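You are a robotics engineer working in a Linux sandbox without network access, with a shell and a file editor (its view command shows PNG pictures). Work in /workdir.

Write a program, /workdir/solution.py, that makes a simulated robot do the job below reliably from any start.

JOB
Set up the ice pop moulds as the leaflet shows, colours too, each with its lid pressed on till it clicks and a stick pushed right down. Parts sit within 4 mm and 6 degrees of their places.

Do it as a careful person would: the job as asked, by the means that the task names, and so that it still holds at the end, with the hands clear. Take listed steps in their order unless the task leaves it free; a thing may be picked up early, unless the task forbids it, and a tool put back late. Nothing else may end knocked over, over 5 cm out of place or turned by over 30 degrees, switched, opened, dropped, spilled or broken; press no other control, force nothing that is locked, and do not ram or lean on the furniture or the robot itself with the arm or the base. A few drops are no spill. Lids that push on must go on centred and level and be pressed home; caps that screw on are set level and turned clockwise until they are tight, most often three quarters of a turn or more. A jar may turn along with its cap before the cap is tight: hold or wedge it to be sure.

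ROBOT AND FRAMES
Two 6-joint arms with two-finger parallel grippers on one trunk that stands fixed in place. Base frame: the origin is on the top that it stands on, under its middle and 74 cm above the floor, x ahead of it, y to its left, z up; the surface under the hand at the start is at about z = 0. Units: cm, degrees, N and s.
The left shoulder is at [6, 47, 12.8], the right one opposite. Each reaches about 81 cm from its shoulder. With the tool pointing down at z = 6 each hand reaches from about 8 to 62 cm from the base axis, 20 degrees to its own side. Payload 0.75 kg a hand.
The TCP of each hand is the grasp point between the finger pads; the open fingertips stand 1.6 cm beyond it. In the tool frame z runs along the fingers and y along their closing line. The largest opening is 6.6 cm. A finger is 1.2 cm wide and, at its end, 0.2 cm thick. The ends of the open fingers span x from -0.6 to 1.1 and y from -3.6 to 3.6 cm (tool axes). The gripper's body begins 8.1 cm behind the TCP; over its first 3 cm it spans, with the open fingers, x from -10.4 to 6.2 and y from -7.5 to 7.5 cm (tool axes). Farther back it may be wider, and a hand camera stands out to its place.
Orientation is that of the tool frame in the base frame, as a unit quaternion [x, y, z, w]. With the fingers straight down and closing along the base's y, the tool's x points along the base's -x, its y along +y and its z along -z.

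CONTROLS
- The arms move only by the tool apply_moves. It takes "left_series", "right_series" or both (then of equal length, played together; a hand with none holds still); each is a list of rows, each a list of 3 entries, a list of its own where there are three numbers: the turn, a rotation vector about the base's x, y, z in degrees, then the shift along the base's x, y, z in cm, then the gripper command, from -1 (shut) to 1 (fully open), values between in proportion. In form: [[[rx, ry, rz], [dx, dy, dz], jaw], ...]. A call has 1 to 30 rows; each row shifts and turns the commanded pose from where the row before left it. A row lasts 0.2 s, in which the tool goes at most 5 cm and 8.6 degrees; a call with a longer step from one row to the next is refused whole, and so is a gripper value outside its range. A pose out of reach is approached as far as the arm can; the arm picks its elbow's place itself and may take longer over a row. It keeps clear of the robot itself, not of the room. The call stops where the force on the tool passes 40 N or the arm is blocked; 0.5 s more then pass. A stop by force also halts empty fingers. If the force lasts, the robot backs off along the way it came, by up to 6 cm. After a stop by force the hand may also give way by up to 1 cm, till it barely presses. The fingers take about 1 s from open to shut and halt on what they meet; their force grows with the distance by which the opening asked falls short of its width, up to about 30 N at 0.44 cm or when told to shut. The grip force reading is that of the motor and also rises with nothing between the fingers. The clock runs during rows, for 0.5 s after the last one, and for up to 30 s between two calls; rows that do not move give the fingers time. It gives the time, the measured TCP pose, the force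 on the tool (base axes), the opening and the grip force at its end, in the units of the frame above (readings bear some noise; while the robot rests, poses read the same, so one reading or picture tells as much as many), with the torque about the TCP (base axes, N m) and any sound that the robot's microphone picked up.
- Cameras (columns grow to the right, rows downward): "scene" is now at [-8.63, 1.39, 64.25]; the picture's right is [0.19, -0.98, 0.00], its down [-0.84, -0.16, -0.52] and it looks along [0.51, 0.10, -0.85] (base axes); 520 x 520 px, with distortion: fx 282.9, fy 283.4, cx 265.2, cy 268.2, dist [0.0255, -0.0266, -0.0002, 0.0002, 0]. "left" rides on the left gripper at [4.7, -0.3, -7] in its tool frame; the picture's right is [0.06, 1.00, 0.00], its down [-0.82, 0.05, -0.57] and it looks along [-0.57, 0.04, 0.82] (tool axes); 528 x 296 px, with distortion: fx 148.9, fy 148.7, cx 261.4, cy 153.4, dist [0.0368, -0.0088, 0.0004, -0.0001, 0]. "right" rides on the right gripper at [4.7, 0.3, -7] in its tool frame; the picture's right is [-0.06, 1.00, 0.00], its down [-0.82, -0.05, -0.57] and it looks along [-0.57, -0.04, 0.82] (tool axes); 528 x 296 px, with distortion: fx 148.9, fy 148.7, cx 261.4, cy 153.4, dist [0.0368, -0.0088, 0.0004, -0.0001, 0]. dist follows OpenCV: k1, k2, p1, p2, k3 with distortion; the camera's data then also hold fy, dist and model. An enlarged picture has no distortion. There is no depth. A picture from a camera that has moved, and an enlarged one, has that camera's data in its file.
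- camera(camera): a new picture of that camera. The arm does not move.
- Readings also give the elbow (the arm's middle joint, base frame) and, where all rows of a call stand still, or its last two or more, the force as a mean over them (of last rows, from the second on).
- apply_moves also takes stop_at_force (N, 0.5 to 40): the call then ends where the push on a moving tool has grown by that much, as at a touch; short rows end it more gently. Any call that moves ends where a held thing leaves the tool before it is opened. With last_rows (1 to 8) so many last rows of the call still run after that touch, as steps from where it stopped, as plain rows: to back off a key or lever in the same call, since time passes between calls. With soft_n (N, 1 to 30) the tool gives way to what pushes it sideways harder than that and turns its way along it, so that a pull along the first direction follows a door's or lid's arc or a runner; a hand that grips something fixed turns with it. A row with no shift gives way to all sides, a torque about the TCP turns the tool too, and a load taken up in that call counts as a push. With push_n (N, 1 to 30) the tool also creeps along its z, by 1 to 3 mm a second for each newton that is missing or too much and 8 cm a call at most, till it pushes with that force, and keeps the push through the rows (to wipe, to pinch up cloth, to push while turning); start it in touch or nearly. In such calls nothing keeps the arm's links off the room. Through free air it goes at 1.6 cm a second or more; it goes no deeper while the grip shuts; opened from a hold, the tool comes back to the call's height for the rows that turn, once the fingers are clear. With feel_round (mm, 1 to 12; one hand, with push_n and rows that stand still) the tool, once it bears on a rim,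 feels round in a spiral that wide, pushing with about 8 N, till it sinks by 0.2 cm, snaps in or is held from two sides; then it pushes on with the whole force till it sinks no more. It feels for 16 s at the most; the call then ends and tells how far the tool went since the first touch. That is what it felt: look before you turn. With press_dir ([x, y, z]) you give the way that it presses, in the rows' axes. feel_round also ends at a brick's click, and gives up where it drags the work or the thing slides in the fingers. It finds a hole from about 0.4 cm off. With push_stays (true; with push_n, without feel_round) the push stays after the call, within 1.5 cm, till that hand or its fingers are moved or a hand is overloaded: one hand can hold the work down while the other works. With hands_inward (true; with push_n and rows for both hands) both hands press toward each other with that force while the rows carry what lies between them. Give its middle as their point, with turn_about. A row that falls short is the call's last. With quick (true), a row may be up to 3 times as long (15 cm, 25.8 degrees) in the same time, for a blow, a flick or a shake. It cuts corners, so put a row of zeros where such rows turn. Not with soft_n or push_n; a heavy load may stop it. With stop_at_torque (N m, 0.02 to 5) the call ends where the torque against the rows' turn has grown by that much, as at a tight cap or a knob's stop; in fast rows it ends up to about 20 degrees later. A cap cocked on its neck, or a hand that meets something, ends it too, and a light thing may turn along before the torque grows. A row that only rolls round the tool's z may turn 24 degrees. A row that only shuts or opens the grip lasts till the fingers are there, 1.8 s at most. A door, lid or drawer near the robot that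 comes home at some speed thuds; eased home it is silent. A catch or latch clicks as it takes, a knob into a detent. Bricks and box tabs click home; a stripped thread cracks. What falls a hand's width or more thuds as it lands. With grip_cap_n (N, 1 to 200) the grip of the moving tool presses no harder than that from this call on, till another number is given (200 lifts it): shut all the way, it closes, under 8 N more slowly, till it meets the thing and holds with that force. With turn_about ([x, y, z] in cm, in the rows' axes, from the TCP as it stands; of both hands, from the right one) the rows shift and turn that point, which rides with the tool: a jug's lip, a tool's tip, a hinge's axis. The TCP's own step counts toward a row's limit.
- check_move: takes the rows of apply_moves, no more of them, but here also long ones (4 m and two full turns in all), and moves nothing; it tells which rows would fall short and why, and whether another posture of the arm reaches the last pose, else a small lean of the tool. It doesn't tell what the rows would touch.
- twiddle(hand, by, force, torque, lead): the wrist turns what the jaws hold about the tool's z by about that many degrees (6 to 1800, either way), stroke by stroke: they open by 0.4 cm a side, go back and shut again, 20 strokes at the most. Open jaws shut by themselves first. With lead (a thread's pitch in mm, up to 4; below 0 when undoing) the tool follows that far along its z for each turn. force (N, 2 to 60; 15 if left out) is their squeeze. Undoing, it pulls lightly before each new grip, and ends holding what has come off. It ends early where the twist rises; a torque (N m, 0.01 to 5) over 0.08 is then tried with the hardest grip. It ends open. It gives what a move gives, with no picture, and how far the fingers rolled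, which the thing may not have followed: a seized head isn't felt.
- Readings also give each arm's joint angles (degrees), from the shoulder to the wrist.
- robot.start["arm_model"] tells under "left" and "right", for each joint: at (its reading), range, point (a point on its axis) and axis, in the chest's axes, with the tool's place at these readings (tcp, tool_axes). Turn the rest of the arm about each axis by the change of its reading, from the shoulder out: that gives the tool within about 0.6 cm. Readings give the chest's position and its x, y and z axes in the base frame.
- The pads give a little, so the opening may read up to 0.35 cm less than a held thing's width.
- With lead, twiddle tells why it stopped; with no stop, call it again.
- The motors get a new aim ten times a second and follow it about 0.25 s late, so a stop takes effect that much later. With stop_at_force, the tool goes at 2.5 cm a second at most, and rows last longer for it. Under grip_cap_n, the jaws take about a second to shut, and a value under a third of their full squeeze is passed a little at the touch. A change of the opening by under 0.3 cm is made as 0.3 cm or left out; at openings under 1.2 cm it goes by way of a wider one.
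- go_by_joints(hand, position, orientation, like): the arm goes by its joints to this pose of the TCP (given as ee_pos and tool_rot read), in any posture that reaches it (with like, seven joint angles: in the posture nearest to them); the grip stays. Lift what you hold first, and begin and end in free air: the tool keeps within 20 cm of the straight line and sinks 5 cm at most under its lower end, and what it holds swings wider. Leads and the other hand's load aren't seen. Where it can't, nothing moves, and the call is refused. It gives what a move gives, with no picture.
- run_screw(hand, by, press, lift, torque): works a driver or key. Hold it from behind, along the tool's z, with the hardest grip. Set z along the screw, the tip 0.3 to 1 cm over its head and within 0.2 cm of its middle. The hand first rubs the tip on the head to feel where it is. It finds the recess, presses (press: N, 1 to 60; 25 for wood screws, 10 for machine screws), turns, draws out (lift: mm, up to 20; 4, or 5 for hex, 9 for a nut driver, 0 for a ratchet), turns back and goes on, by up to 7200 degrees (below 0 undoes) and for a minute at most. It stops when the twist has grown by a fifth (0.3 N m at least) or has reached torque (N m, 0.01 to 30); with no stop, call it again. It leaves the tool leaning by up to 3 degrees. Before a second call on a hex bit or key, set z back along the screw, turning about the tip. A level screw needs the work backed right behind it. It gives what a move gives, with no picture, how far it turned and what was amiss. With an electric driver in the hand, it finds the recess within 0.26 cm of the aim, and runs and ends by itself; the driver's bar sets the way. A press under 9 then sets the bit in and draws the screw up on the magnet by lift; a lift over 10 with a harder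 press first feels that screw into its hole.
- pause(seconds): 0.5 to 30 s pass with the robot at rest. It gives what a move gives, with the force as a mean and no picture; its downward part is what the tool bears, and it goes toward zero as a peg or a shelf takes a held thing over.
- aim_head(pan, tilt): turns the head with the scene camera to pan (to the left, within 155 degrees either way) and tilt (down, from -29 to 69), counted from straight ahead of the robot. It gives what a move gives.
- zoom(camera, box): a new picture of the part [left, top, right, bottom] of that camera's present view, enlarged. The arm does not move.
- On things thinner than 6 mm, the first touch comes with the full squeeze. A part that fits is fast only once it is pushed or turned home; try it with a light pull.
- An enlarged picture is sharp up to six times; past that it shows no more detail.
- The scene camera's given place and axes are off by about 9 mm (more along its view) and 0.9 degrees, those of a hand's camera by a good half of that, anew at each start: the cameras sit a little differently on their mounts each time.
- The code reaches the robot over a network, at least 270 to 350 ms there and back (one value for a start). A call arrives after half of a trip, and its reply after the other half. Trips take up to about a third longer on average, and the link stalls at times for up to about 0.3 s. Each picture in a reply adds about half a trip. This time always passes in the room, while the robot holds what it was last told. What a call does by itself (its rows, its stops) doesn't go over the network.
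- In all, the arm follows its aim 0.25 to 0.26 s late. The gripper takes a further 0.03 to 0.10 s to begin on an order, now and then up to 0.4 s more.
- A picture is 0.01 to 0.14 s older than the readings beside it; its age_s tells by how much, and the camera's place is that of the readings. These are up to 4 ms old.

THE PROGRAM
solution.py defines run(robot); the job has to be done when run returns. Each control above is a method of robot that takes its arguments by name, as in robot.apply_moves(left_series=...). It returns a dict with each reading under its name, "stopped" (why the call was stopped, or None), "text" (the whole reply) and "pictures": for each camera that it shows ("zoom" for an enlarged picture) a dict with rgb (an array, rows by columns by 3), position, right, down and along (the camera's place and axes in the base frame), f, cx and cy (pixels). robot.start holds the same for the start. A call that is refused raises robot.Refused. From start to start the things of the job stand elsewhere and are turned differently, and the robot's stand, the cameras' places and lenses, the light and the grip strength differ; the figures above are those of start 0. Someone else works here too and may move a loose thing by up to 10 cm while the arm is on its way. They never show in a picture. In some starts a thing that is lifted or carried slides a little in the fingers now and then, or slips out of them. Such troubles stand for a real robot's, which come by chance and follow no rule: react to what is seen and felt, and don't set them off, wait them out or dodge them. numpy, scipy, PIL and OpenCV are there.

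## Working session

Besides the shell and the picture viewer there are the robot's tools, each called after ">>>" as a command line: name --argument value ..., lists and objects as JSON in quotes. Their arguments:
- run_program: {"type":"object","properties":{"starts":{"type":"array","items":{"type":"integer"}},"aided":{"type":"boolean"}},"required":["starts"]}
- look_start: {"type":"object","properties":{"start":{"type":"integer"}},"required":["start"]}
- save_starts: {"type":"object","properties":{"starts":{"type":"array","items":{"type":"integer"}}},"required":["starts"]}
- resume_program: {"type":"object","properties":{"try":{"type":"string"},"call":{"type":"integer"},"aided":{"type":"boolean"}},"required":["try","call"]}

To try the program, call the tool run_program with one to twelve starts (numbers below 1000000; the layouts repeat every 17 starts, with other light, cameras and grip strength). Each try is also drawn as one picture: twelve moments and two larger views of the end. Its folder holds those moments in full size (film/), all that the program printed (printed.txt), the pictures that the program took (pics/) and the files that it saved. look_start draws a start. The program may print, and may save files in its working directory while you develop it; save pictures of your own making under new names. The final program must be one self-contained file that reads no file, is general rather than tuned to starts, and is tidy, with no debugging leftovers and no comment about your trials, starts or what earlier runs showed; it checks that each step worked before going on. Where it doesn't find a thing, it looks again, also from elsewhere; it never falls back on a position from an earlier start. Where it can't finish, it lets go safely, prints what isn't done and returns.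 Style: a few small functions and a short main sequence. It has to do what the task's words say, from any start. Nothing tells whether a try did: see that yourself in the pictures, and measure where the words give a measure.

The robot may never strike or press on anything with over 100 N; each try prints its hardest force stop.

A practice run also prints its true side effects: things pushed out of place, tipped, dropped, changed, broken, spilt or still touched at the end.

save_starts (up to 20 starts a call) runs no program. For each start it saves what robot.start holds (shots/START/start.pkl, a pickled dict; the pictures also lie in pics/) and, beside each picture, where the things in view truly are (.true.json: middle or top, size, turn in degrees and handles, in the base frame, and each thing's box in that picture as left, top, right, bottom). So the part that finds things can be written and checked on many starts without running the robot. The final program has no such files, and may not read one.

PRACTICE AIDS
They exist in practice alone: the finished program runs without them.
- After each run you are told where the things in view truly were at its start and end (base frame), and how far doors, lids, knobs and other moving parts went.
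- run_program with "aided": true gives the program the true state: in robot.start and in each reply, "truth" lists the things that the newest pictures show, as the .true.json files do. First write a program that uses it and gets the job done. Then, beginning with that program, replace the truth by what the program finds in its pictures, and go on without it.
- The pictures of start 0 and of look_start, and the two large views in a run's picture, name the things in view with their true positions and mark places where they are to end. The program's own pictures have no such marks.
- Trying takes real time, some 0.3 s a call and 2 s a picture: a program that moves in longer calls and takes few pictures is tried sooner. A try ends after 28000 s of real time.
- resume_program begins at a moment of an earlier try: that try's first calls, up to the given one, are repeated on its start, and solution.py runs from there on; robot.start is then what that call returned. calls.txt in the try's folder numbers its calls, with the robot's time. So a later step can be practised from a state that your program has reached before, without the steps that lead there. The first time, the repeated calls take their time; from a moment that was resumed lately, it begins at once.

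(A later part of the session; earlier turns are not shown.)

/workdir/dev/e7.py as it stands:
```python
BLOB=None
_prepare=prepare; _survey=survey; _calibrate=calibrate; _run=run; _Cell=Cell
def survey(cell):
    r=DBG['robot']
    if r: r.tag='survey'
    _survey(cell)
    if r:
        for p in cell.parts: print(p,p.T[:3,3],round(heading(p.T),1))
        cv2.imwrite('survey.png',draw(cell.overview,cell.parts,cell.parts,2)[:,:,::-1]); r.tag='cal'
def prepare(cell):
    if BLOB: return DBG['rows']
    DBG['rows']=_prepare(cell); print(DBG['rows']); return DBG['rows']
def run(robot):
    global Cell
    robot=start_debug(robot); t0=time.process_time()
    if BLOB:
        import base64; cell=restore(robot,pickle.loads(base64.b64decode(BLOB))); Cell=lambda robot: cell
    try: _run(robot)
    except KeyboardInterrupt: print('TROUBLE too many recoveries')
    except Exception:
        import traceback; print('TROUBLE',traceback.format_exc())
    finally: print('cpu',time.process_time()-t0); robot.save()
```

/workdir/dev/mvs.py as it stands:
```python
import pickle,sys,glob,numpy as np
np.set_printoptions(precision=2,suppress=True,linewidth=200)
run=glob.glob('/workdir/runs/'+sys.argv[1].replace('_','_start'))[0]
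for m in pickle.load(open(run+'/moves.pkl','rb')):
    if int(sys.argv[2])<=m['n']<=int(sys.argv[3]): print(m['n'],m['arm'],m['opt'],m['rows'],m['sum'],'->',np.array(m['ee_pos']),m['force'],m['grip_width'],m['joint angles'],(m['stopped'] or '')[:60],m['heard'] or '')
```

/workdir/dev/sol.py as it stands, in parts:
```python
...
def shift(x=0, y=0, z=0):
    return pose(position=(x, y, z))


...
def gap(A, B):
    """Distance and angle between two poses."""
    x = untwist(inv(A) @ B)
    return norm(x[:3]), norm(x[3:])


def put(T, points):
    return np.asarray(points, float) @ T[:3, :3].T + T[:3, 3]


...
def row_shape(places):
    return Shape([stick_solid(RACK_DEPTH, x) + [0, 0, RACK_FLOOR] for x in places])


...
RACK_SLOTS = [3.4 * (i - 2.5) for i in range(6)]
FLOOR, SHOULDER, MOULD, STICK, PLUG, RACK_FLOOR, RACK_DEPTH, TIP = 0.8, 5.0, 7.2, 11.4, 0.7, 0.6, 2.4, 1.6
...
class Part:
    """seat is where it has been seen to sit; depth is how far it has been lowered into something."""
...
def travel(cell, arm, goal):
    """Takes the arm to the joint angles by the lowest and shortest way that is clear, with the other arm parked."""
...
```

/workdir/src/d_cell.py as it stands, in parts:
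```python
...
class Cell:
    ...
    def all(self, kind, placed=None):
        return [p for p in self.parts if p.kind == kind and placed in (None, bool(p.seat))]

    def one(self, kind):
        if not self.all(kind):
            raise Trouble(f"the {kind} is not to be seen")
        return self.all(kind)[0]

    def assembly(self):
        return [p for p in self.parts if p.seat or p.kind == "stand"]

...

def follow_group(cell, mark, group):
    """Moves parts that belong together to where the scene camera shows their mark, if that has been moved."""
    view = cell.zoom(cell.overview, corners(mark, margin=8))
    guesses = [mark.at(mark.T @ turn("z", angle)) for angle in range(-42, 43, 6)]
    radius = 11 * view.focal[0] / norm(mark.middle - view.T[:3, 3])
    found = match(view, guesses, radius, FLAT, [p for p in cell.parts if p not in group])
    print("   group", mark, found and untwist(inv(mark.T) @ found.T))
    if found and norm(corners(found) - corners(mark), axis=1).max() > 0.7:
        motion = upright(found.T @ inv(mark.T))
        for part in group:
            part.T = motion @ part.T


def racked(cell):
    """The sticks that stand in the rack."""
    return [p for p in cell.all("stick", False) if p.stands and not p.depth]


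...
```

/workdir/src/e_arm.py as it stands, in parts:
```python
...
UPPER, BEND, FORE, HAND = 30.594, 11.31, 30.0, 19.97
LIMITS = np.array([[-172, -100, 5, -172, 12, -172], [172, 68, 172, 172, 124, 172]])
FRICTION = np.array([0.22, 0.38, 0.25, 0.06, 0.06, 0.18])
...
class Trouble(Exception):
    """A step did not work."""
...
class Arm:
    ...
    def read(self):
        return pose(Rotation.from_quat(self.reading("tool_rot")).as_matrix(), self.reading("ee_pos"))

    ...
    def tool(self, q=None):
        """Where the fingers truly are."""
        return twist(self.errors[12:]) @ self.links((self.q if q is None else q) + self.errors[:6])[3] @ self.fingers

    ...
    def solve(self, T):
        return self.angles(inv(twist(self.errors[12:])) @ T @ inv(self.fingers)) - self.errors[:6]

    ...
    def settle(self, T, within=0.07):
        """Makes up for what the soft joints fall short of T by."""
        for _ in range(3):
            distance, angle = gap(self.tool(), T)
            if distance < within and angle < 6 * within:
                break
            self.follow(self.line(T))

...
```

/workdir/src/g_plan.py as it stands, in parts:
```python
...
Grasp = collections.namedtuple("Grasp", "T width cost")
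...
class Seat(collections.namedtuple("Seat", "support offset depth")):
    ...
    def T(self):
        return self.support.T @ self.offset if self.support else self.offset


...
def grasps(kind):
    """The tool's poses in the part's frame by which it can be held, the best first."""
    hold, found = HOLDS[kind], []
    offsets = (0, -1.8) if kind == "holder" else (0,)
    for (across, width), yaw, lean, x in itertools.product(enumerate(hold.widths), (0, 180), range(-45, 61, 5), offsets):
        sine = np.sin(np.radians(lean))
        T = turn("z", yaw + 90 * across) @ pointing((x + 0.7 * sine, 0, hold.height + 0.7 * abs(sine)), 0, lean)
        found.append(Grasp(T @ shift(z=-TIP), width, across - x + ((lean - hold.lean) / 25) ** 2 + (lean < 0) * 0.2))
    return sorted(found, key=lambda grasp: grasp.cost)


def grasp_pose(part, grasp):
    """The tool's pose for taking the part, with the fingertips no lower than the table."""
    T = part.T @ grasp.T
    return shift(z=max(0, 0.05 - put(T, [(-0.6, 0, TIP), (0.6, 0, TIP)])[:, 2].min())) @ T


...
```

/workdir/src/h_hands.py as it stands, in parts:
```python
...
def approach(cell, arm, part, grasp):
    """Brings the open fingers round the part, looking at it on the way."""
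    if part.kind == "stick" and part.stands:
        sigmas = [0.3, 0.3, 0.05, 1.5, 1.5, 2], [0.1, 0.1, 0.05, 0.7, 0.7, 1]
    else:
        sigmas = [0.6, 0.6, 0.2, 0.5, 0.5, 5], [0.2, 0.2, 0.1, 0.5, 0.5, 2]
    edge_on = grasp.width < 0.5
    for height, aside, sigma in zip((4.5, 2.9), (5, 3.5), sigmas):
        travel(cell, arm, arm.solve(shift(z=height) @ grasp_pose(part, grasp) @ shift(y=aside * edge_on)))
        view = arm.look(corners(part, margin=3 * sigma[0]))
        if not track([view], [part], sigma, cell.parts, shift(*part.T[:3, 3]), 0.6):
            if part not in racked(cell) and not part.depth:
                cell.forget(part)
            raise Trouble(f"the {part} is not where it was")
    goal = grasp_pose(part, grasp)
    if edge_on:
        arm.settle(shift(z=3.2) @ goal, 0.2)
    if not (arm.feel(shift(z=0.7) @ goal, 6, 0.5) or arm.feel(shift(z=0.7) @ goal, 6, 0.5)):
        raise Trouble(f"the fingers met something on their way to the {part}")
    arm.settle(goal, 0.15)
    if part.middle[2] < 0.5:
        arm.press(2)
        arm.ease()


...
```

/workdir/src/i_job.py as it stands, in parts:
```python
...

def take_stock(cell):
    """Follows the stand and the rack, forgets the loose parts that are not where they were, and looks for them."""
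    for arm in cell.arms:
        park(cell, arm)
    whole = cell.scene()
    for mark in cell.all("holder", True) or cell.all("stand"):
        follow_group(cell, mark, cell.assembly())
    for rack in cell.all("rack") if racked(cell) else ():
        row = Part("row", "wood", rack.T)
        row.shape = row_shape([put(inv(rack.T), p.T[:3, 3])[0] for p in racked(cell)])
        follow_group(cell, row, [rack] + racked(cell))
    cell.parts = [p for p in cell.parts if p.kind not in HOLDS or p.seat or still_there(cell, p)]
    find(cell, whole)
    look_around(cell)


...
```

```bash
cd /workdir; python3 - <<'EOF'
def sub(f,a,b):
    s=open('src/'+f).read(); assert s.count(a)==1,(f,a,s.count(a)); open('src/'+f,'w').write(s.replace(a,b))
sub('e_arm.py','[172, 68, 172, 172, 124, 172]','[172, 68, 145, 172, 124, 172]')
sub('g_plan.py','''        found.append(Grasp(T @ shift(z=-TIP), width, across - x + ((lean - hold.lean) / 25) ** 2 + (lean < 0) * 0.2))
''','''        cost = across - x + ((lean - hold.lean) / 25) ** 2 + max(-lean, 0) / 15  # leaning back, the fingers hide the part
        found.append(Grasp(T @ shift(z=-TIP), width, cost))
''')
sub('h_hands.py','''        travel(cell, arm, arm.solve(shift(z=height) @ grasp_pose(part, grasp) @ shift(y=aside * edge_on)))
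''','''        goal = grasp_pose(part, grasp)
        back = goal[:3, 2] / goal[2, 2] if goal[2, 0] > 0 else np.array([0, 0, 1])
        travel(cell, arm, arm.solve(shift(*height * back) @ goal @ shift(y=aside * edge_on)))
''')
sub('h_hands.py','''    arm.settle(goal, 0.15)
''','''    arm.settle(goal, 0.15)
    if gap(arm.tool(), goal)[0] > 0.5:
        raise Trouble(f"the hand does not get to the {part}")
''')
sub('i_job.py','''    for rack in cell.all("rack") if racked(cell) else ():
        row = Part("row", "wood", rack.T)
        row.shape = row_shape([put(inv(rack.T), p.T[:3, 3])[0] for p in racked(cell)])
        follow_group(cell, row, [rack] + racked(cell))
''','''    for rack in cell.all("rack") if len(cell.all("stick", True)) < 6 else ():
        follow_rack(cell, rack)
''')
sub('i_job.py','''def take_stock(cell):''','''def follow_rack(cell, rack):
    """Finds the rack again by its sticks; while a stick is missing, any slot is taken to hold one."""
    sticks = {min(RACK_SLOTS, key=lambda x: norm(put(rack.T, [x, 0, 0]) - p.T[:3, 3])): p for p in racked(cell)}
    cell.parts = [p for p in cell.parts if p not in racked(cell)]
    if sticks:
        row = Part("row", "wood", rack.T)
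        row.shape = row_shape(sticks)
        follow_group(cell, row, [rack], 6 * len(sticks) - 6)
    for x in RACK_SLOTS if len(sticks) + len(cell.all("stick")) < 6 else list(sticks):
        cell.parts.append(sticks.get(x, Part("stick", "wood", None)))
        cell.parts[-1].T = rack.T @ shift(x, 0, RACK_FLOOR)


def take_stock(cell):''')
sub('i_job.py','follow_group(cell, mark, cell.assembly())','follow_group(cell, mark, cell.assembly(), 42)')
sub('d_cell.py','def follow_group(cell, mark, group):','def follow_group(cell, mark, group, swing):')
sub('d_cell.py','for angle in range(-42, 43, 6)]','for angle in range(-swing, swing + 1, 6)]')
EOF
dev/build.sh dbg.py e7.py; grep -h "^plan" runs/02[12]*/dbg.txt | awk '{print $3,$4,$6,$7}' | sort | uniq -c | sort -k2,2 -k5,5n | awk '$5>1.5'
```

```text
1568 solution.py
      1 holder right 0.8 2.56
      1 lid right 1.95 1.56
      1 stick right 0.2 1.96
      1 stick left 0.2 2.56
      5 stick right 0.2 2.56
      1 stick right 0.2 3.24
      3 stick right 0.2 3.44
```

>>> run_program --starts '[238,239,242,243,244,245,246,247,248,250,251,252]' --aided true

```text
start 238: the program ran to its end; ended at 1260 s after 689 calls; force stops 0; side effects: none; picture: runs/023_start238/film.png
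truly, at the start (base frame, cm): ice pop mould stand middle [25.3, 9.3, 3.1], turned -88.0 degrees; mould holder middle [44.2, 13.5, 1.2], turned -98.0 degrees; pink ice pop mould middle [26.5, 52.2, 3.6], turned -77.0 degrees; yellow ice pop mould middle [10.5, 16.1, 3.6], turned 154.0 degrees; green ice pop mould middle [13.6, 24.5, 3.6], turned 94.0 degrees; green ice pop mould middle [20.3, 39.3, 3.6], turned -44.0 degrees; pink ice pop mould middle [46.8, 34.3, 3.6], turned 71.0 degrees; yellow ice pop mould middle [24.6, 26.2, 3.6], turned 37.0 degrees; ice pop stick middle [39.1, -15.6, 6.3], turned -67.0 degrees; ice pop stick middle [40.7, -18.6, 6.3], turned -67.0 degrees; ice pop stick middle [42.0, -21.7, 6.3], turned -67.0 degrees; ice pop stick middle [43.1, -25.0, 6.3], turned -67.0 degrees; ice pop stick middle [44.7, -28.0, 6.3], turned -67.0 degrees; ice pop stick middle [46.0, -31.1, 6.3], turned -67.0 degrees; mould lid middle [17.6, -9.1, 1.1], turned 109.0 degrees; mould lid middle [12.7, -17.8, 1.1], turned -112.0 degrees
truly, at the end (base frame, cm): ice pop mould stand middle [25.3, 9.3, 3.1], turned -88.0 degrees; mould holder middle [25.3, 9.3, 6.2], turned 93.0 degrees; pink ice pop mould middle [21.9, 9.2, 4.4], turned -88.0 degrees; yellow ice pop mould middle [28.7, 9.4, 4.4], turned 93.0 degrees; green ice pop mould middle [29.0, 2.8, 4.4], turned -87.0 degrees; green ice pop mould middle [21.7, 16.0, 4.4], turned 93.0 degrees; pink ice pop mould middle [28.3, 16.4, 4.4], turned -87.0 degrees; yellow ice pop mould middle [22.2, 2.3, 4.4], turned -88.0 degrees; ice pop stick middle [22.2, 2.2, 6.9], turned -88.0 degrees; ice pop stick middle [29.1, 2.7, 6.9], turned -87.0 degrees; ice pop stick middle [22.0, 9.2, 6.9], turned -88.0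 degrees; ice pop stick middle [28.8, 9.3, 6.9], turned -87.0 degrees; ice pop stick middle [21.7, 16.0, 6.9], turned -86.0 degrees; ice pop stick middle [28.2, 16.4, 6.9], turned 93.0 degrees; mould lid middle [28.3, 16.4, 8.5], turned -87.0 degrees; mould lid middle [21.9, 9.2, 8.5], turned -87.0 degrees
c689 Done: six moulds stand in the holder with lids and sticks.

start 239: the program ran to its end; ended at 1163 s after 635 calls; force stops 0; side effects: none; picture: runs/023_start239/film.png
truly, at the start (base frame, cm): ice pop mould stand middle [28.8, 9.2, 3.1], turned 78.0 degrees; mould holder middle [49.9, 0.1, 1.2], turned -89.0 degrees; pink ice pop mould middle [23.1, 36.5, 3.6], turned -106.0 degrees; yellow ice pop mould middle [22.6, 26.2, 3.6], turned -103.0 degrees; green ice pop mould middle [30.2, 36.5, 3.6], turned 157.0 degrees; green ice pop mould middle [43.3, 40.7, 3.6], turned -17.0 degrees; pink ice pop mould middle [22.2, 50.0, 3.6], turned 172.0 degrees; yellow ice pop mould middle [40.6, 30.0, 3.6], turned -1.0 degrees; ice pop stick middle [49.6, -17.5, 6.3], turned -84.0 degrees; ice pop stick middle [50.2, -20.9, 6.3], turned -84.0 degrees; ice pop stick middle [50.6, -24.3, 6.3], turned -84.0 degrees; ice pop stick middle [50.7, -27.7, 6.3], turned -84.0 degrees; ice pop stick middle [51.3, -31.0, 6.3], turned -84.0 degrees; ice pop stick middle [51.6, -34.4, 6.3], turned -84.0 degrees; mould lid middle [26.4, -9.2, 1.1], turned -85.0 degrees; mould lid middle [18.0, -18.4, 1.1], turned -118.0 degrees
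truly, at the end (base frame, cm): ice pop mould stand middle [28.8, 9.2, 3.1], turned 78.0 degrees; mould holder middle [28.8, 9.2, 6.2], turned -102.0 degrees; pink ice pop mould middle [33.4, 15.1, 4.4], turned 78.0 degrees; yellow ice pop mould middle [32.2, 8.5, 4.4], turned 78.0 degrees; green ice pop mould middle [30.7, 1.8, 4.4], turned -103.0 degrees; green ice pop mould middle [26.8, 16.5, 4.4], turned 78.0 degrees; pink ice pop mould middle [25.5, 9.9, 4.4], turned -102.0 degrees; yellow ice pop mould middle [24.1, 3.2, 4.4], turned -101.0 degrees; ice pop stick middle [24.1, 3.2, 6.9], turned -102.0 degrees; ice pop stick middle [30.6, 1.8, 6.9], turned -103.0 degrees; ice pop stick middle [25.4, 9.8, 6.9], turned -100.0 degrees; ice pop stick middle [32.2, 8.5, 6.9], turned -101.0 degrees; ice pop stick middle [26.8, 16.5, 6.9], turned -101.0 degrees; ice pop stick middle [33.4, 15.1, 6.9], turned 78.0 degrees; mould lid middle [33.4, 15.1, 8.5], turned 78.0 degrees; mould lid middle [30.7, 1.8, 8.5], turned -103.0 degrees
c635 Done: six moulds stand in the holder with lids and sticks.

start 242: the program ran to its end; ended at 492 s after 300 calls; force stops 0; side effects: none; picture: runs/023_start242/film.png
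truly, at the start (base frame, cm): ice pop mould stand middle [22.7, 5.3, 3.1], turned 174.0 degrees; mould holder middle [50.1, 6.3, 1.2], turned 63.0 degrees; pink ice pop mould middle [20.6, 47.5, 3.6], turned 133.0 degrees; yellow ice pop mould middle [24.0, 17.9, 3.6], turned 26.0 degrees; green ice pop mould middle [13.0, 25.9, 3.6], turned 128.0 degrees; green ice pop mould middle [27.7, 40.6, 3.6], turned 77.0 degrees; pink ice pop mould middle [27.1, 49.8, 3.6], turned -178.0 degrees; yellow ice pop mould middle [37.4, 26.6, 3.6], turned 53.0 degrees; ice pop stick middle [52.3, -18.3, 6.3], turned -103.0 degrees; ice pop stick middle [51.8, -21.6, 6.3], turned -103.0 degrees; ice pop stick middle [51.1, -25.0, 6.3], turned -103.0 degrees; ice pop stick middle [50.1, -28.2, 6.3], turned -103.0 degrees; ice pop stick middle [49.6, -31.6, 6.3], turned -103.0 degrees; ice pop stick middle [48.9, -34.9, 6.3], turned -103.0 degrees; mould lid middle [17.9, -13.8, 1.1], turned -35.0 degrees; mould lid middle [21.2, -24.2, 1.1], turned -87.0 degrees
truly, at the end (base frame, cm): ice pop mould stand middle [22.6, 5.5, 3.1], turned 174.0 degrees; mould holder middle [22.5, 5.5, 6.2], turned -6.0 degrees; pink ice pop mould middle [16.1, 9.7, 4.4], turned -7.0 degrees; yellow ice pop mould middle [22.9, 9.0, 4.4], turned -7.0 degrees; green ice pop mould middle [29.6, 8.2, 4.4], turned -6.0 degrees; green ice pop mould middle [27.7, 40.6, 3.6], turned 77.0 degrees; pink ice pop mould middle [6.6, 19.2, 1.2], turned 48.0 degrees; yellow ice pop mould middle [28.9, 1.4, 4.4], turned -6.0 degrees; ice pop stick middle [52.3, -18.3, 6.3], turned -103.0 degrees; ice pop stick middle [51.8, -21.6, 6.3], turned -103.0 degrees; ice pop stick middle [51.1, -25.0, 6.3], turned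 -103.0 degrees; ice pop stick middle [50.1, -28.2, 6.3], turned -103.0 degrees; ice pop stick middle [49.6, -31.6, 6.3], turned -103.0 degrees; ice pop stick middle [48.9, -34.9, 6.3], turned -103.0 degrees; mould lid middle [17.9, -13.8, 1.1], turned -35.0 degrees; mould lid middle [21.2, -24.2, 1.1], turned -87.0 degrees
c142 Trying again: the pink mould is not in the fingers as it was.
c145 Trying again: the left hand is not free.
c220 Trying again: no hand can bring the pink mould to its place.
c241 Trying again: no hand can bring the pink mould to its place.
c260 Trying again: no hand can bring the pink mould to its place.
c279 Trying again: no hand can bring the pink mould to its place.
c298 Trying again: no hand can bring the pink mould to its place.
c300 Not done: 2 of 6 moulds, 6 of 6 lids, 6 of 6 sticks.
c300 TROUBLE too many recoveries

start 243: the program ran to its end; ended at 1240 s after 693 calls; force stops 0; side effects: none; picture: runs/023_start243/film.png
truly, at the start (base frame, cm): ice pop mould stand middle [31.2, 5.9, 3.1], turned -91.0 degrees; mould holder middle [46.9, 4.1, 1.2], turned -92.0 degrees; pink ice pop mould middle [9.1, 32.6, 3.6], turned 139.0 degrees; yellow ice pop mould middle [16.2, 18.8, 3.6], turned 17.0 degrees; green ice pop mould middle [30.2, 29.4, 3.6], turned -87.0 degrees; green ice pop mould middle [44.8, 35.9, 3.6], turned -83.0 degrees; pink ice pop mould middle [43.1, 48.0, 3.6], turned -99.0 degrees; yellow ice pop mould middle [39.0, 26.1, 3.6], turned 50.0 degrees; ice pop stick middle [40.3, -23.0, 6.3], turned -83.0 degrees; ice pop stick middle [41.0, -26.3, 6.3], turned -83.0 degrees; ice pop stick middle [41.4, -29.7, 6.3], turned -83.0 degrees; ice pop stick middle [41.6, -33.1, 6.3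], turned -83.0 degrees; ice pop stick middle [42.2, -36.5, 6.3], turned -83.0 degrees; ice pop stick middle [42.6, -39.8, 6.3], turned -83.0 degrees; mould lid middle [12.7, -1.6, 1.1], turned 71.0 degrees; mould lid middle [17.3, -22.2, 1.1], turned -111.0 degrees
truly, at the end (base frame, cm): ice pop mould stand middle [31.2, 5.9, 3.1], turned -91.0 degrees; mould holder middle [31.3, 5.9, 6.2], turned -90.0 degrees; pink ice pop mould middle [28.0, 5.8, 4.4], turned 90.0 degrees; yellow ice pop mould middle [34.6, 5.9, 4.4], turned -90.0 degrees; green ice pop mould middle [34.7, -0.9, 4.4], turned 90.0 degrees; green ice pop mould middle [27.9, 12.8, 4.4], turned 90.0 degrees; pink ice pop mould middle [34.7, 12.6, 4.4], turned 90.0 degrees; yellow ice pop mould middle [27.7, -0.9, 4.4], turned -91.0 degrees; ice pop stick middle [27.8, -1.0, 6.9], turned -91.0 degrees; ice pop stick middle [34.7, -0.9, 6.9], turned -90.0 degrees; ice pop stick middle [28.0, 5.8, 6.9], turned -91.0 degrees; ice pop stick middle [34.7, 5.8, 6.9], turned -90.0 degrees; ice pop stick middle [27.9, 12.8, 6.9], turned 90.0 degrees; ice pop stick middle [34.7, 12.7, 6.9], turned 89.0 degrees; mould lid middle [34.7, 12.6, 8.5], turned -91.0 degrees; mould lid middle [34.7, -0.9, 8.5], turned 90.0 degrees
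c693 Done: six moulds stand in the holder with lids and sticks.

start 244: the program ran to its end; ended at 885 s after 515 calls; force stops 0; side effects: none; picture: runs/023_start244/film.png
truly, at the start (base frame, cm): ice pop mould stand middle [29.9, 18.8, 3.1], turned -131.0 degrees; mould holder middle [57.4, 9.2, 1.2], turned -10.0 degrees; pink ice pop mould middle [18.1, 65.8, 3.6], turned 25.0 degrees; yellow ice pop mould middle [23.8, 42.0, 3.6], turned 97.0 degrees; green ice pop mould middle [30.6, 43.8, 3.6], turned 126.0 degrees; green ice pop mould middle [37.7, 44.3, 3.6], turned -162.0 degrees; pink ice pop mould middle [31.9, 50.4, 3.6], turned -83.0 degrees; yellow ice pop mould middle [39.6, 37.6, 3.6], turned -10.0 degrees; ice pop stick middle [51.8, -4.5, 6.3], turned -96.0 degrees; ice pop stick middle [51.7, -7.9, 6.3], turned -96.0 degrees; ice pop stick middle [51.3, -11.2, 6.3], turned -96.0 degrees; ice pop stick middle [50.7, -14.6, 6.3], turned -96.0 degrees; ice pop stick middle [50.6, -18.0, 6.3], turned -96.0 degrees; ice pop stick middle [50.2, -21.4, 6.3], turned -96.0 degrees; mould lid middle [14.7, -5.5, 1.1], turned -108.0 degrees; mould lid middle [20.8, -9.5, 1.1], turned -116.0 degrees
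truly, at the end (base frame, cm): 
c279 Trying again: the left arm was stopped: stopped in row 6 (left hand): the held thing left the tool; the commanded pose is now the measured one.
c311 Trying again: the fingers missed the white lid.
c341 Trying again: the fingers missed the white lid.
c372 Trying again: the left arm was stopped: stopped in row 1 (left hand): the held thing left the tool; the commanded pose is now the measured one.
c449 Trying again: the fingers missed the white lid.
c476 Trying again: the fingers missed the white lid.
c506 Trying again: the fingers missed the white lid.
c515 Not done: 4 of 6 lids, 6 of 6 sticks.
c515 TROUBLE too many recoveries

start 245: the program ran to its end; ended at 1068 s after 589 calls; force stops 0; side effects: none; picture: runs/023_start245/film.png
truly, at the start (base frame, cm): ice pop mould stand middle [22.9, -4.8, 3.1], turned -62.0 degrees; mould holder middle [53.6, -7.6, 1.2], turned 14.0 degrees; pink ice pop mould middle [26.6, 29.8, 3.6], turned 10.0 degrees; yellow ice pop mould middle [34.4, 14.3, 3.6], turned 86.0 degrees; green ice pop mould middle [24.0, 17.4, 3.6], turned -62.0 degrees; green ice pop mould middle [37.2, 24.8, 3.6], turned 169.0 degrees; pink ice pop mould middle [42.3, 31.5, 3.6], turned 123.0 degrees; yellow ice pop mould middle [42.6, 10.3, 3.6], turned -61.0 degrees; ice pop stick middle [58.2, -21.9, 6.3], turned -114.0 degrees; ice pop stick middle [57.0, -25.1, 6.3], turned -114.0 degrees; ice pop stick middle [55.7, -28.2, 6.3], turned -114.0 degrees; ice pop stick middle [54.1, -31.2, 6.3], turned -114.0 degrees; ice pop stick middle [52.9, -34.5, 6.3], turned -114.0 degrees; ice pop stick middle [51.6, -37.6, 6.3], turned -114.0 degrees; mould lid middle [27.4, -26.1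, 1.1], turned -109.0 degrees; mould lid middle [19.7, -32.8, 1.1], turned -96.0 degrees
truly, at the end (base frame, cm): ice pop mould stand middle [22.9, -4.8, 3.1], turned -62.0 degrees; mould holder middle [22.9, -4.9, 6.2], turned 118.0 degrees; pink ice pop mould middle [20.0, -6.6, 4.4], turned 118.0 degrees; yellow ice pop mould middle [25.8, -3.4, 4.4], turned -62.0 degrees; green ice pop mould middle [16.6, -0.5, 4.4], turned -63.0 degrees; green ice pop mould middle [29.1, -9.2, 4.4], turned 118.0 degrees; pink ice pop mould middle [22.6, 2.6, 4.4], turned -62.0 degrees; yellow ice pop mould middle [23.2, -12.5, 4.4], turned -62.0 degrees; ice pop stick middle [23.2, -12.6, 6.9], turned -62.0 degrees; ice pop stick middle [19.9, -6.6, 6.9], turned -62.0 degrees; ice pop stick middle [29.0, -9.2, 6.9], turned -62.0 degrees; ice pop stick middle [16.6, -0.5, 6.9], turned -62.0 degrees; ice pop stick middle [25.8, -3.5, 6.9], turned 118.0 degrees; ice pop stick middle [22.6, 2.6, 6.9], turned -62.0 degrees; mould lid middle [22.6, 2.6, 8.5], turned 118.0 degrees; mould lid middle [23.2, -12.5, 8.5], turned -62.0 degrees
c589 Done: six moulds stand in the holder with lids and sticks.

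start 246: the program ran to its end; ended at 1068 s after 579 calls; force stops 0; side effects: none; picture: runs/023_start246/film.png
truly, at the start (base frame, cm): ice pop mould stand middle [19.9, 4.3, 3.1], turned -127.0 degrees; mould holder middle [48.0, 7.8, 1.2], turned -109.0 degrees; pink ice pop mould middle [10.7, 32.0, 3.6], turned -63.0 degrees; yellow ice pop mould middle [18.4, 25.4, 3.6], turned 7.0 degrees; green ice pop mould middle [26.7, 27.1, 3.6], turned -10.0 degrees; green ice pop mould middle [27.9, 40.5, 3.6], turned -143.0 degrees; pink ice pop mould middle [21.8, 46.2, 3.6], turned 100.0 degrees; yellow ice pop mould middle [49.5, 26.6, 3.6], turned -109.0 degrees; ice pop stick middle [50.5, -11.9, 6.3], turned -71.0 degrees; ice pop stick middle [51.8, -15.1, 6.3], turned -71.0 degrees; ice pop stick middle [52.9, -18.3, 6.3], turned -71.0 degrees; ice pop stick middle [53.8, -21.6, 6.3], turned -71.0 degrees; ice pop stick middle [55.1, -24.7, 6.3], turned -71.0 degrees; ice pop stick middle [56.2, -27.9, 6.3], turned -71.0 degrees; mould lid middle [29.5, -18.5, 1.1], turned -91.0 degrees; mould lid middle [20.3, -26.5, 1.1], turned -111.0 degrees
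truly, at the end (base frame, cm): ice pop mould stand middle [19.9, 4.3, 3.1], turned -127.0 degrees; mould holder middle [19.8, 4.4, 6.2], turned -127.0 degrees; pink ice pop mould middle [26.6, 7.8, 4.4], turned 53.0 degrees; yellow ice pop mould middle [13.1, 0.8, 4.4], turned -127.0 degrees; green ice pop mould middle [18.4, -3.1, 4.4], turned 53.0 degrees; green ice pop mould middle [21.1, 11.9, 4.4], turned 53.0 degrees; pink ice pop mould middle [17.1, 6.5, 4.4], turned -127.0 degrees; yellow ice pop mould middle [22.5, 2.3, 4.4], turned -127.0 degrees; ice pop stick middle [18.4, -3.1, 6.9], turned -126.0 degrees; ice pop stick middle [13.0, 0.8, 6.9], turned -127.0 degrees; ice pop stick middle [26.6, 7.9, 6.9], turned -127.0 degrees; ice pop stick middle [21.1, 11.9, 6.9], turned -126.0 degrees; ice pop stick middle [17.0, 6.5, 6.9], turned -126.0 degrees; ice pop stick middle [22.5, 2.4, 6.9], turned -127.0 degrees; mould lid middle [22.5, 2.3, 8.5], turned -127.0 degrees; mould lid middle [13.1, 0.8, 8.5], turned 53.0 degrees
c579 Done: six moulds stand in the holder with lids and sticks.

start 247: the program ran to its end; ended at 1169 s after 682 calls; force stops 1, the hardest at 40 N; side effects: none; picture: runs/023_start247/film.png
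truly, at the start (base frame, cm): ice pop mould stand middle [22.7, 9.8, 3.1], turned -151.0 degrees; mould holder middle [56.9, 9.4, 1.2], turned -19.0 degrees; pink ice pop mould middle [26.1, 60.4, 3.6], turned 91.0 degrees; yellow ice pop mould middle [15.4, 27.8, 3.6], turned -100.0 degrees; green ice pop mould middle [23.7, 31.0, 3.6], turned -74.0 degrees; green ice pop mould middle [34.9, 28.0, 3.6], turned 129.0 degrees; pink ice pop mould middle [27.0, 42.7, 3.6], turned -62.0 degrees; yellow ice pop mould middle [42.9, 36.4, 3.6], turned -78.0 degrees; ice pop stick middle [55.4, -5.9, 6.3], turned -82.0 degrees; ice pop stick middle [56.1, -9.2, 6.3], turned -82.0 degrees; ice pop stick middle [56.6, -12.6, 6.3], turned -82.0 degrees; ice pop stick middle [56.9, -16.0, 6.3], turned -82.0 degrees; ice pop stick middle [57.6, -19.3, 6.3], turned -82.0 degrees; ice pop stick middle [58.1, -22.7, 6.3], turned -82.0 degrees; mould lid middle [14.2, -8.7, 1.1], turned -72.0 degrees; mould lid middle [28.9, -20.9, 1.1], turned -103.0 degrees
truly, at the end (base frame, cm): ice pop mould stand middle [22.7, 9.8, 3.1], turned -151.0 degrees; mould holder middle [22.8, 9.8, 6.2], turned -151.0 degrees; pink ice pop mould middle [30.5, 10.3, 4.4], turned -151.0 degrees; yellow ice pop mould middle [15.4, 27.8, 3.6], turned -100.0 degrees; green ice pop mould middle [23.7, 31.0, 3.6], turned -74.0 degrees; green ice pop mould middle [18.4, 3.6, 4.4], turned -151.0 degrees; pink ice pop mould middle [34.6, 4.5, 1.2], turned -27.0 degrees; yellow ice pop mould middle [42.9, 36.4, 3.6], turned -78.0 degrees; ice pop stick middle [55.4, -5.9, 6.3], turned -82.0 degrees; ice pop stick middle [56.1, -9.2, 6.3], turned -82.0 degrees; ice pop stick middle [56.6, -12.6, 6.3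], turned -82.0 degrees; ice pop stick middle [56.9, -16.0, 6.3], turned -82.0 degrees; ice pop stick middle [57.6, -19.3, 6.3], turned -82.0 degrees; ice pop stick middle [58.1, -22.7, 6.3], turned -82.0 degrees; mould lid middle [14.2, -8.7, 1.1], turned -72.0 degrees; mould lid middle [28.9, -20.9, 1.1], turned -103.0 degrees
c133 Trying again: the pink mould has slipped out of the fingers.
c227 Trying again: the pink mould is not in the fingers as it was.
c363 Trying again: the right arm was stopped: stopped in row 5 (right hand): the force on the tool passed its limit at 40 N (the readings are from after the stop); the commanded pose is now the measured one.
c445 Trying again: the fingers met something on their way to the pink mould.
c539 Trying again: the pink mould is not in the fingers as it was.
c615 Trying again: no hand can bring the pink mould to its place.
c678 Trying again: no hand can bring the pink mould to its place.
c682 Not done: 5 of 6 moulds, 6 of 6 lids, 6 of 6 sticks.
c682 TROUBLE too many recoveries

start 248: the program ran to its end; ended at 1122 s after 572 calls; force stops 0; side effects: none; picture: runs/023_start248/film.png
truly, at the start (base frame, cm): ice pop mould stand middle [20.7, 7.2, 3.1], turned 44.0 degrees; mould holder middle [48.8, 10.0, 1.2], turned -90.0 degrees; pink ice pop mould middle [27.5, 44.7, 3.6], turned -105.0 degrees; yellow ice pop mould middle [25.6, 25.6, 3.6], turned -88.0 degrees; green ice pop mould middle [19.7, 38.3, 3.6], turned -70.0 degrees; green ice pop mould middle [30.6, 36.5, 3.6], turned 2.0 degrees; pink ice pop mould middle [41.2, 49.6, 3.6], turned -64.0 degrees; yellow ice pop mould middle [33.0, 26.1, 3.6], turned -173.0 degrees; ice pop stick middle [42.2, -7.6, 6.3], turned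 -56.0 degrees; ice pop stick middle [44.2, -10.3, 6.3], turned -56.0 degrees; ice pop stick middle [46.1, -13.2, 6.3], turned -56.0 degrees; ice pop stick middle [47.8, -16.1, 6.3], turned -56.0 degrees; ice pop stick middle [49.9, -18.8, 6.3], turned -56.0 degrees; ice pop stick middle [51.8, -21.6, 6.3], turned -56.0 degrees; mould lid middle [19.3, -12.5, 1.1], turned -122.0 degrees; mould lid middle [27.3, -24.3, 1.1], turned -82.0 degrees
truly, at the end (base frame, cm): ice pop mould stand middle [20.7, 7.2, 3.1], turned 45.0 degrees; mould holder middle [20.7, 7.2, 6.2], turned -135.0 degrees; pink ice pop mould middle [18.3, 9.8, 4.4], turned 45.0 degrees; yellow ice pop mould middle [23.1, 4.8, 4.4], turned -135.0 degrees; green ice pop mould middle [23.2, 14.6, 4.4], turned 45.0 degrees; green ice pop mould middle [18.1, -0.1, 4.4], turned 45.0 degrees; pink ice pop mould middle [27.9, 9.7, 4.4], turned 45.0 degrees; yellow ice pop mould middle [13.4, 4.8, 4.4], turned -136.0 degrees; ice pop stick middle [23.2, 14.6, 6.9], turned 45.0 degrees; ice pop stick middle [13.3, 4.8, 6.9], turned -135.0 degrees; ice pop stick middle [23.0, 4.8, 6.9], turned -135.0 degrees; ice pop stick middle [18.3, 9.8, 6.9], turned -135.0 degrees; ice pop stick middle [27.9, 9.8, 6.9], turned -135.0 degrees; mould lid middle [23.2, 14.6, 8.5], turned 45.0 degrees; mould lid middle [18.3, 9.8, 8.5], turned -135.0 degrees; mould lid middle [18.1, -0.1, 8.5], turned -135.0 degrees
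c572 Done: six moulds stand in the holder with lids and sticks.

start 250: the program ran to its end; ended at 1108 s after 604 calls; force stops 0; side effects: none; picture: runs/023_start250/film.png
truly, at the start (base frame, cm): ice pop mould stand middle [18.5, 0.2, 3.1], turned -67.0 degrees; mould holder middle [41.7, 1.6, 1.2], turned -105.0 degrees; pink ice pop mould middle [30.1, 30.0, 3.6], turned 126.0 degrees; yellow ice pop mould middle [21.6, 23.7, 3.6], turned 150.0 degrees; green ice pop mould middle [36.1, 40.4, 3.6], turned 41.0 degrees; green ice pop mould middle [42.2, 30.3, 3.6], turned -48.0 degrees; pink ice pop mould middle [52.1, 32.9, 3.6], turned -31.0 degrees; yellow ice pop mould middle [34.7, 22.1, 3.6], turned 79.0 degrees; ice pop stick middle [50.6, -16.5, 6.3], turned -95.0 degrees; ice pop stick middle [50.6, -19.9, 6.3], turned -95.0 degrees; ice pop stick middle [50.3, -23.3, 6.3], turned -95.0 degrees; ice pop stick middle [49.7, -26.6, 6.3], turned -95.0 degrees; ice pop stick middle [49.7, -30.1, 6.3], turned -95.0 degrees; ice pop stick middle [49.3, -33.4, 6.3], turned -95.0 degrees; mould lid middle [21.6, -24.3, 1.1], turned -83.0 degrees; mould lid middle [28.5, -27.7, 1.1], turned -108.0 degrees
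truly, at the end (base frame, cm): ice pop mould stand middle [18.5, 0.2, 3.1], turned -67.0 degrees; mould holder middle [18.5, 0.2, 6.2], turned -67.0 degrees; pink ice pop mould middle [19.0, 7.7, 4.4], turned -67.0 degrees; yellow ice pop mould middle [18.0, -7.5, 4.4], turned -67.0 degrees; green ice pop mould middle [12.7, 5.0, 4.4], turned -68.0 degrees; green ice pop mould middle [24.2, -4.9, 4.4], turned 113.0 degrees; pink ice pop mould middle [15.4, -1.3, 4.4], turned -67.0 degrees; yellow ice pop mould middle [21.7, 1.6, 4.4], turned 114.0 degrees; ice pop stick middle [17.9, -7.5, 6.9], turned 113.0 degrees; ice pop stick middle [24.2, -4.9, 6.9], turned 113.0 degrees; ice pop stick middle [15.3, -1.3, 6.9], turned -66.0 degrees; ice pop stick middle [21.8, 1.5, 6.9], turned -66.0 degrees; ice pop stick middle [12.7, 5.0, 6.9], turned -68.0 degrees; ice pop stick middle [19.0, 7.7, 6.9], turned -67.0 degrees; mould lid middle [24.2, -4.9, 8.5], turned 113.0 degrees; mould lid middle [12.7, 5.0, 8.5], turned 112.0 degrees
c246 Trying again: the white lid is not where it was.
c604 Done: six moulds stand in the holder with lids and sticks.

start 251: the program ran to its end; ended at 1144 s after 624 calls; force stops 0; side effects: none; picture: runs/023_start251/film.png
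truly, at the start (base frame, cm): ice pop mould stand middle [21.3, 5.0, 3.1], turned -90.0 degrees; mould holder middle [45.1, -0.1, 1.2], turned 38.0 degrees; pink ice pop mould middle [0.1, 27.3, 3.6], turned 121.0 degrees; yellow ice pop mould middle [1.7, 13.9, 3.6], turned -11.0 degrees; green ice pop mould middle [7.0, 26.7, 3.6], turned -23.0 degrees; green ice pop mould middle [36.8, 17.1, 3.6], turned 129.0 degrees; pink ice pop mould middle [23.0, 38.9, 3.6], turned -156.0 degrees; yellow ice pop mould middle [23.9, 28.7, 3.6], turned 119.0 degrees; ice pop stick middle [42.8, -17.9, 6.3], turned -114.0 degrees; ice pop stick middle [41.7, -21.1, 6.3], turned -114.0 degrees; ice pop stick middle [40.3, -24.2, 6.3], turned -114.0 degrees; ice pop stick middle [38.6, -27.2, 6.3], turned -114.0 degrees; ice pop stick middle [37.5, -30.4, 6.3], turned -114.0 degrees; ice pop stick middle [36.1, -33.5, 6.3], turned -114.0 degrees; mould lid middle [5.7, -10.8, 1.1], turned 135.0 degrees; mould lid middle [23.1, -17.5, 1.1], turned -92.0 degrees
truly, at the end (base frame, cm): ice pop mould stand middle [21.2, 4.7, 3.1], turned -90.0 degrees; mould holder middle [21.2, 4.8, 6.2], turned 90.0 degrees; pink ice pop mould middle [24.6, 11.6, 4.4], turned -90.0 degrees; yellow ice pop mould middle [24.6, 4.7, 4.4], turned -90.0 degrees; green ice pop mould middle [17.8, 11.5, 4.4], turned 90.0 degrees; green ice pop mould middle [24.5, -2.1, 4.4], turned -91.0 degrees; pink ice pop mould middle [17.8, 4.9, 4.4], turned -90.0 degrees; yellow ice pop mould middle [17.9, -2.1, 4.4], turned 89.0 degrees; ice pop stick middle [17.9, -2.1, 6.9], turned -90.0 degrees; ice pop stick middle [24.5, -2.1, 6.9], turned 89.0 degrees; ice pop stick middle [17.9, 4.8, 6.9], turned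 -90.0 degrees; ice pop stick middle [24.5, 4.6, 6.9], turned -90.0 degrees; ice pop stick middle [17.8, 11.5, 6.9], turned -90.0 degrees; ice pop stick middle [24.6, 11.6, 6.9], turned -89.0 degrees; mould lid middle [24.6, 11.6, 8.5], turned -89.0 degrees; mould lid middle [17.8, 11.5, 8.5], turned -90.0 degrees
c624 Done: six moulds stand in the holder with lids and sticks.

start 252: the program ran to its end; ended at 1102 s after 638 calls; force stops 0; side effects: none; picture: runs/023_start252/film.png
truly, at the start (base frame, cm): ice pop mould stand middle [25.6, 2.5, 3.1], turned -52.0 degrees; mould holder middle [55.5, -1.3, 1.2], turned 10.0 degrees; pink ice pop mould middle [21.4, 35.0, 3.6], turned 107.0 degrees; yellow ice pop mould middle [25.6, 24.3, 3.6], turned -50.0 degrees; green ice pop mould middle [27.8, 32.5, 3.6], turned -96.0 degrees; green ice pop mould middle [41.6, 36.3, 3.6], turned -88.0 degrees; pink ice pop mould middle [36.5, 46.5, 3.6], turned -136.0 degrees; yellow ice pop mould middle [31.7, 22.7, 3.6], turned -92.0 degrees; ice pop stick middle [47.8, -18.4, 6.3], turned -108.0 degrees; ice pop stick middle [47.0, -21.7, 6.3], turned -108.0 degrees; ice pop stick middle [46.0, -25.0, 6.3], turned -108.0 degrees; ice pop stick middle [44.7, -28.2, 6.3], turned -108.0 degrees; ice pop stick middle [43.9, -31.5, 6.3], turned -108.0 degrees; ice pop stick middle [42.9, -34.7, 6.3], turned -108.0 degrees; mould lid middle [28.0, -17.6, 1.1], turned 102.0 degrees; mould lid middle [21.7, -27.0, 1.1], turned -55.0 degrees
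truly, at the end (base frame, cm): ice pop mould stand middle [25.6, 2.5, 3.1], turned -52.0 degrees; mould holder middle [25.5, 2.5, 6.2], turned 128.0 degrees; pink ice pop mould middle [22.8, 0.4, 4.4], turned -53.0 degrees; yellow ice pop mould middle [28.1, 4.6, 4.4], turned -52.0 degrees; green ice pop mould middle [32.4, -0.7, 4.4], turned 127.0 degrees; green ice pop mould middle [18.7, 5.7, 4.4], turned 127.0 degrees; pink ice pop mould middle [24.1, 9.9, 4.4], turned 129.0 degrees; yellow ice pop mould middle [27.0, -5.0, 4.4], turned 128.0 degrees; ice pop stick middle [27.1, -5.0, 6.9], turned 128.0 degrees; ice pop stick middle [22.8, 0.4, 6.9], turned -52.0 degrees; ice pop stick middle [32.4, -0.6, 6.9], turned -52.0 degrees; ice pop stick middle [18.6, 5.8, 6.9], turned -53.0 degrees; ice pop stick middle [28.1, 4.6, 6.9], turned -53.0 degrees; ice pop stick middle [24.1, 9.9, 6.9], turned -52.0 degrees; mould lid middle [24.1, 9.9, 8.5], turned 128.0 degrees; mould lid middle [22.8, 0.4, 8.5], turned 127.0 degrees
c638 Done: six moulds stand in the holder with lids and sticks.
```

```bash
cd /workdir/runs/023_start242; grep -n "" dbg.txt | sed -n '/CARRY pink mould/,$p' | grep -v "still there\|down " | head -60 | cut -c1-170; cd ../../dev; python3 mvs.py 023_242 128 150 | cut -c1-200
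```

```text
78:CARRY pink mould c 132 t 257.0
79:plan pink mould left 0.73 2.6 0.0 blue holder
80:   fit#22 c134 mouldx1 ok 0.98 n 154 tries 1 [-0.07  0.05 -0.    0.06 -0.03 -0.76]
81:   fit#23 c136 mouldx1 ok 0.96 n 211 tries 1 [-0.01  0.01 -0.04  0.04  0.04  0.04]
82:   width 2.46 [1.  1.5 2.2] [0.12 0.01 0.12 0.03 0.02 0.04]
83:   !! c 141  thud
84:   fit#24 c142 mouldx1 FAILED 0.22 n 25 tries 11 [ 0.  0.  0. -0.  0. -0.]
85:   fit#25 c142 mouldx1 FAILED 0.22 n 36 tries 11 [ 0.  0.  0. -0.  0. -0.]
86:Trying again: the pink mould is not in the fingers as it was.
87:   !! c 145 stopped in row 1 (left hand): the held thing left the tool; the commanded pose is now the measured one None
88:   stock {'holder': 1, 'leaflet': 1, 'stand': 1, 'mould': 6, 'lid': 6, 'rack': 1, 'stick': 6} missing []
89:Trying again: the left hand is not free.
90:   group blue holder [-0.    0.01  0.01 -0.   -0.    0.13]
91:   group wood row [0.01 0.01 0.01 0.   0.   0.06]
108:   stock {'holder': 1, 'leaflet': 1, 'stand': 1, 'mould': 6, 'lid': 6, 'rack': 1, 'stick': 6} missing []
109:CARRY pink mould c 173 t 293.4
110:plan pink mould left 1.95 2.6 1.0 blue holder
111:   fit#26 c176 mouldx1 ok 0.97 n 193 tries 1 [-0.11 -0.03  0.    0.28  0.35  0.1 ]
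112:   fit#27 c178 mouldx1 ok 0.97 n 220 tries 1 [ 0.01 -0.    0.02  0.18  0.21 -0.03]
113:   width 2.5 [ 1.1 -0.8  2.9] [ 0.    0.01  0.18 -0.3  -0.04 -0.23]
114:   fit#28 c184 mouldx1 ok 0.96 n 214 tries 1 [ 0.05  0.05 -0.    2.36 -0.05 -0.52]
115:   fit#29 c186 holderx4 ok 1.00 n 144 tries 1 [-0.05 -0.07  0.04 -0.    0.02  0.02]
116:   fit#30 c188 holderx4 ok 0.98 n 137 tries 1 [ 0.01 -0.01 -0.    0.01  0.01 -0.  ]
117:   over [-0.03 -0.06  5.12 -0.05 -0.04  0.12]
121:   home [ 0.03 -0.08 -0.13  0.02 -0.59 -0.38]
122:   fit#31 c197 holderx4 ok 0.94 n 276 tries 1 [ 0.    0.02  0.01  0.04 -0.02  0.05]
123:   fit#32 c197 mouldx1 ok 0.98 n 147 tries 1 [-0.05 -0.01 -0.07 -0.13 -0.01 -0.2 ]
124:   inspect True [-0.05 -0.01 -0.07 -0.13 -0.01 -0.2 ]
125:CARRY yellow mould c 197 t 355.2
126:plan yellow mould left 0.0 2.6 0.0 blue holder
127:   fit#33 c199 mouldx1 ok 1.00 n 143 tries 1 [-0.02  0.05 -0.07  0.07  0.   -0.14]
128:   fit#34 c201 mouldx1 ok 1.00 n 212 tries 1 [-0.02 -0.01 -0.01  0.1   0.07 -0.01]
129:   width 2.46 [ 0.8 -0.7  3.7] [ 0.02  0.04  0.1  -0.2   0.09  0.23]
130:   fit#35 c207 mouldx1 ok 0.96 n 210 tries 1 [-0.01  0.06  0.    1.97  0.03 -0.02]
131:   fit#36 c209 holderx5 ok 0.97 n 245 tries 1 [ 0.04  0.02 -0.11  0.03  0.04  0.01]
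132:   fit#37 c211 holderx5 ok 0.96 n 247 tries 1 [ 0.01  0.01 -0.    0.07  0.06  0.01]
133:   over [-0.09 -0.03  4.82  0.24  0.31 -0.16]
137:   home [-0.03 -0.12 -0.1  -0.21 -0.15 -0.08]
138:   fit#38 c220 holderx5 ok 0.93 n 135 tries 1 [-0.02  0.01  0.01 -0.1   0.07  0.1 ]
139:   fit#39 c220 mouldx1 ok 0.97 n 137 tries 1 [-0.02  0.   -0.04  0.01 -0.08 -0.05]
140:   inspect True [-0.02  0.   -0.04  0.01 -0.08 -0.05]
141:Trying again: no hand can bring the pink mould to its place.
142:   group blue holder [ 0.    0.05  0.01  0.    0.   -0.04]
143:   group wood row [ 0.01 -0.    0.    0.    0.   -0.05]
158:   stock {'holder': 1, 'leaflet': 1, 'stand': 1, 'mould': 6, 'lid': 6, 'rack': 1, 'stick': 6} missing []
159:Trying again: no hand can bring the pink mould to its place.
160:   group blue holder [ 0.    0.05  0.01 -0.03 -0.02 -0.05]
161:   group wood row [0.01 0.01 0.01 0.   0.   0.06]
176:   stock {'holder': 1, 'leaflet': 1, 'stand': 1, 'mould': 6, 'lid': 6, 'rack': 1, 'stick': 6} missing []
177:Trying again: no hand can bring the pink mould to its place.
178:   group blue holder [ 0.    0.05  0.01 -0.03 -0.02 -0.05]
179:   group wood row [ 0.01 -0.    0.    0.    0.   -0.05]
194:   stock {'holder': 1, 'leaflet': 1, 'stand': 1, 'mould': 6, 'lid': 6, 'rack': 1, 'stick': 6} missing []
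195:Trying again: no hand can bring the pink mould to its place.
196:   group blue holder [ 0.    0.05  0.01 -0.03 -0.02 -0.05]
197:   group wood row [ 0.01  0.01  0.01 -0.    0.    0.08]
212:   stock {'holder': 1, 'leaflet': 1, 'stand': 1, 'mould': 6, 'lid': 6, 'rack': 1, 'stick': 6} missing []
213:Trying again: no hand can bring the pink mould to its place.
214:Not done: 2 of 6 moulds, 6 of 6 lids, 6 of 6 sticks.
215:TROUBLE too many recoveries
128 left {'push_n': 2, 'press_dir': [0, 0, -1]} 8 [0 0 0] -> [22.88  8.3   7.87] [0.5, -0.6, 8.8] 2.46 [66.6, 17.1, 0.0, 96.3, -0.3, 66.1, 56.6]  
129 left {'push_n': 1, 'press_dir': [0, 0, -1]} 9 [0 0 0] -> [22.8   8.46  7.89] [0.3, 0.6, 2.7] 2.46 [66.6, 17.0, 0.0, 96.3, -0.3, 66.6, 56.7]  
130 left {} 3 [0 0 0] -> [22.77  8.36  7.85] [-0.4, -0.1, 0.9] 3.84 [66.6, 17.1, 0.0, 96.3, -0.2, 66.3, 56.7]  
131 left {} 6 [ 0.09 -0.1   4.81] -> [22.69  8.62 11.41] [0.6, 0.7, -2.0] 3.84 [66.6, 14.9, 0.0, 92.4, -0.2, 73.4, 56.7]  
133 left {} 16 [ 4.76 41.61 -1.22] -> [27.56 49.61 11.84] [0.9, -0.9, 1.6] 4.16 [-8.1, -24.3, 0.0, 135.4, 1.4, 67.2, -9.3]  
135 left {} 2 [-0.21  0.37 -1.9 ] -> [27.36 49.93  9.97] [0.8, -0.9, 0.6] 4.16 [-8.6, -22.8, 0.0, 138.1, 1.0, 63.1, -10.5]  
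137 left {'stop_at_force': 6} 5 [ 0.02 -0.16 -2.26] -> [27.37 49.97  7.71] [0.5, 0.6, 1.5] 4.16 [-8.6, -20.3, 0.0, 141.0, 0.9, 57.5, -10.5]  
138 left {} 1 [-0.01 -0.03 -0.7 ] -> [27.28 49.95  7.02] [0.7, 0.1, 1.8] 4.16 [-8.6, -19.7, 0.0, 142.0, 0.9, 55.8, -10.5]  
139 left {'grip_cap_n': 12} 3 [0 0 0] -> [27.25 49.95  6.89] [1.0, 1.5, 2.2] 2.46 [-8.6, -19.4, 0.0, 142.1, 0.9, 55.7, -10.5]  
140 left {} 6 [0.24 0.06 4.53] -> [27.07 49.9  10.79] [0.9, 0.3, -2.7] 2.46 [-8.6, -24.1, 0.0, 137.4, 0.9, 65.2, -10.5]  
141 left {} 24 [-10.86 -34.05   5.97] -> [16.86 16.   17.47] [0.6, -0.3, 1.1] 2.21 [70.1, -6.1, 0.0, 107.3, 1.1, 76.9, 59.3]  thud
145 left {} 5 [0.07 0.02 3.7 ] -> [16.84 16.06 17.35] [-1.1, 1.2, 0.0] 0.0 [70.1, -6.1, 0.0, 107.5, 1.1, 76.8, 59.3] stopped in row 1 (left hand): the held thing left the tool;  
148 left {} 3 [0 0 0] -> [16.85 16.09 17.34] [0.1, -0.9, 0.7] 1.41 [70.1, -6.0, 0.0, 107.5, 1.0, 76.8, 59.3]  
149 left {} 6 [0.04 0.16 4.  ] -> [16.81 16.26 20.71] [-1.5, 0.2, -1.9] 1.41 [70.0, -6.6, 0.0, 101.6, 1.0, 84.3, 59.3]  
150 left {} 3 [0 0 0] -> [16.81 16.24 20.79] [0.3, -0.5, -1.6] 6.59 [70.0, -6.7, 0.0, 101.5, 1.0, 84.3, 59.3]  
```

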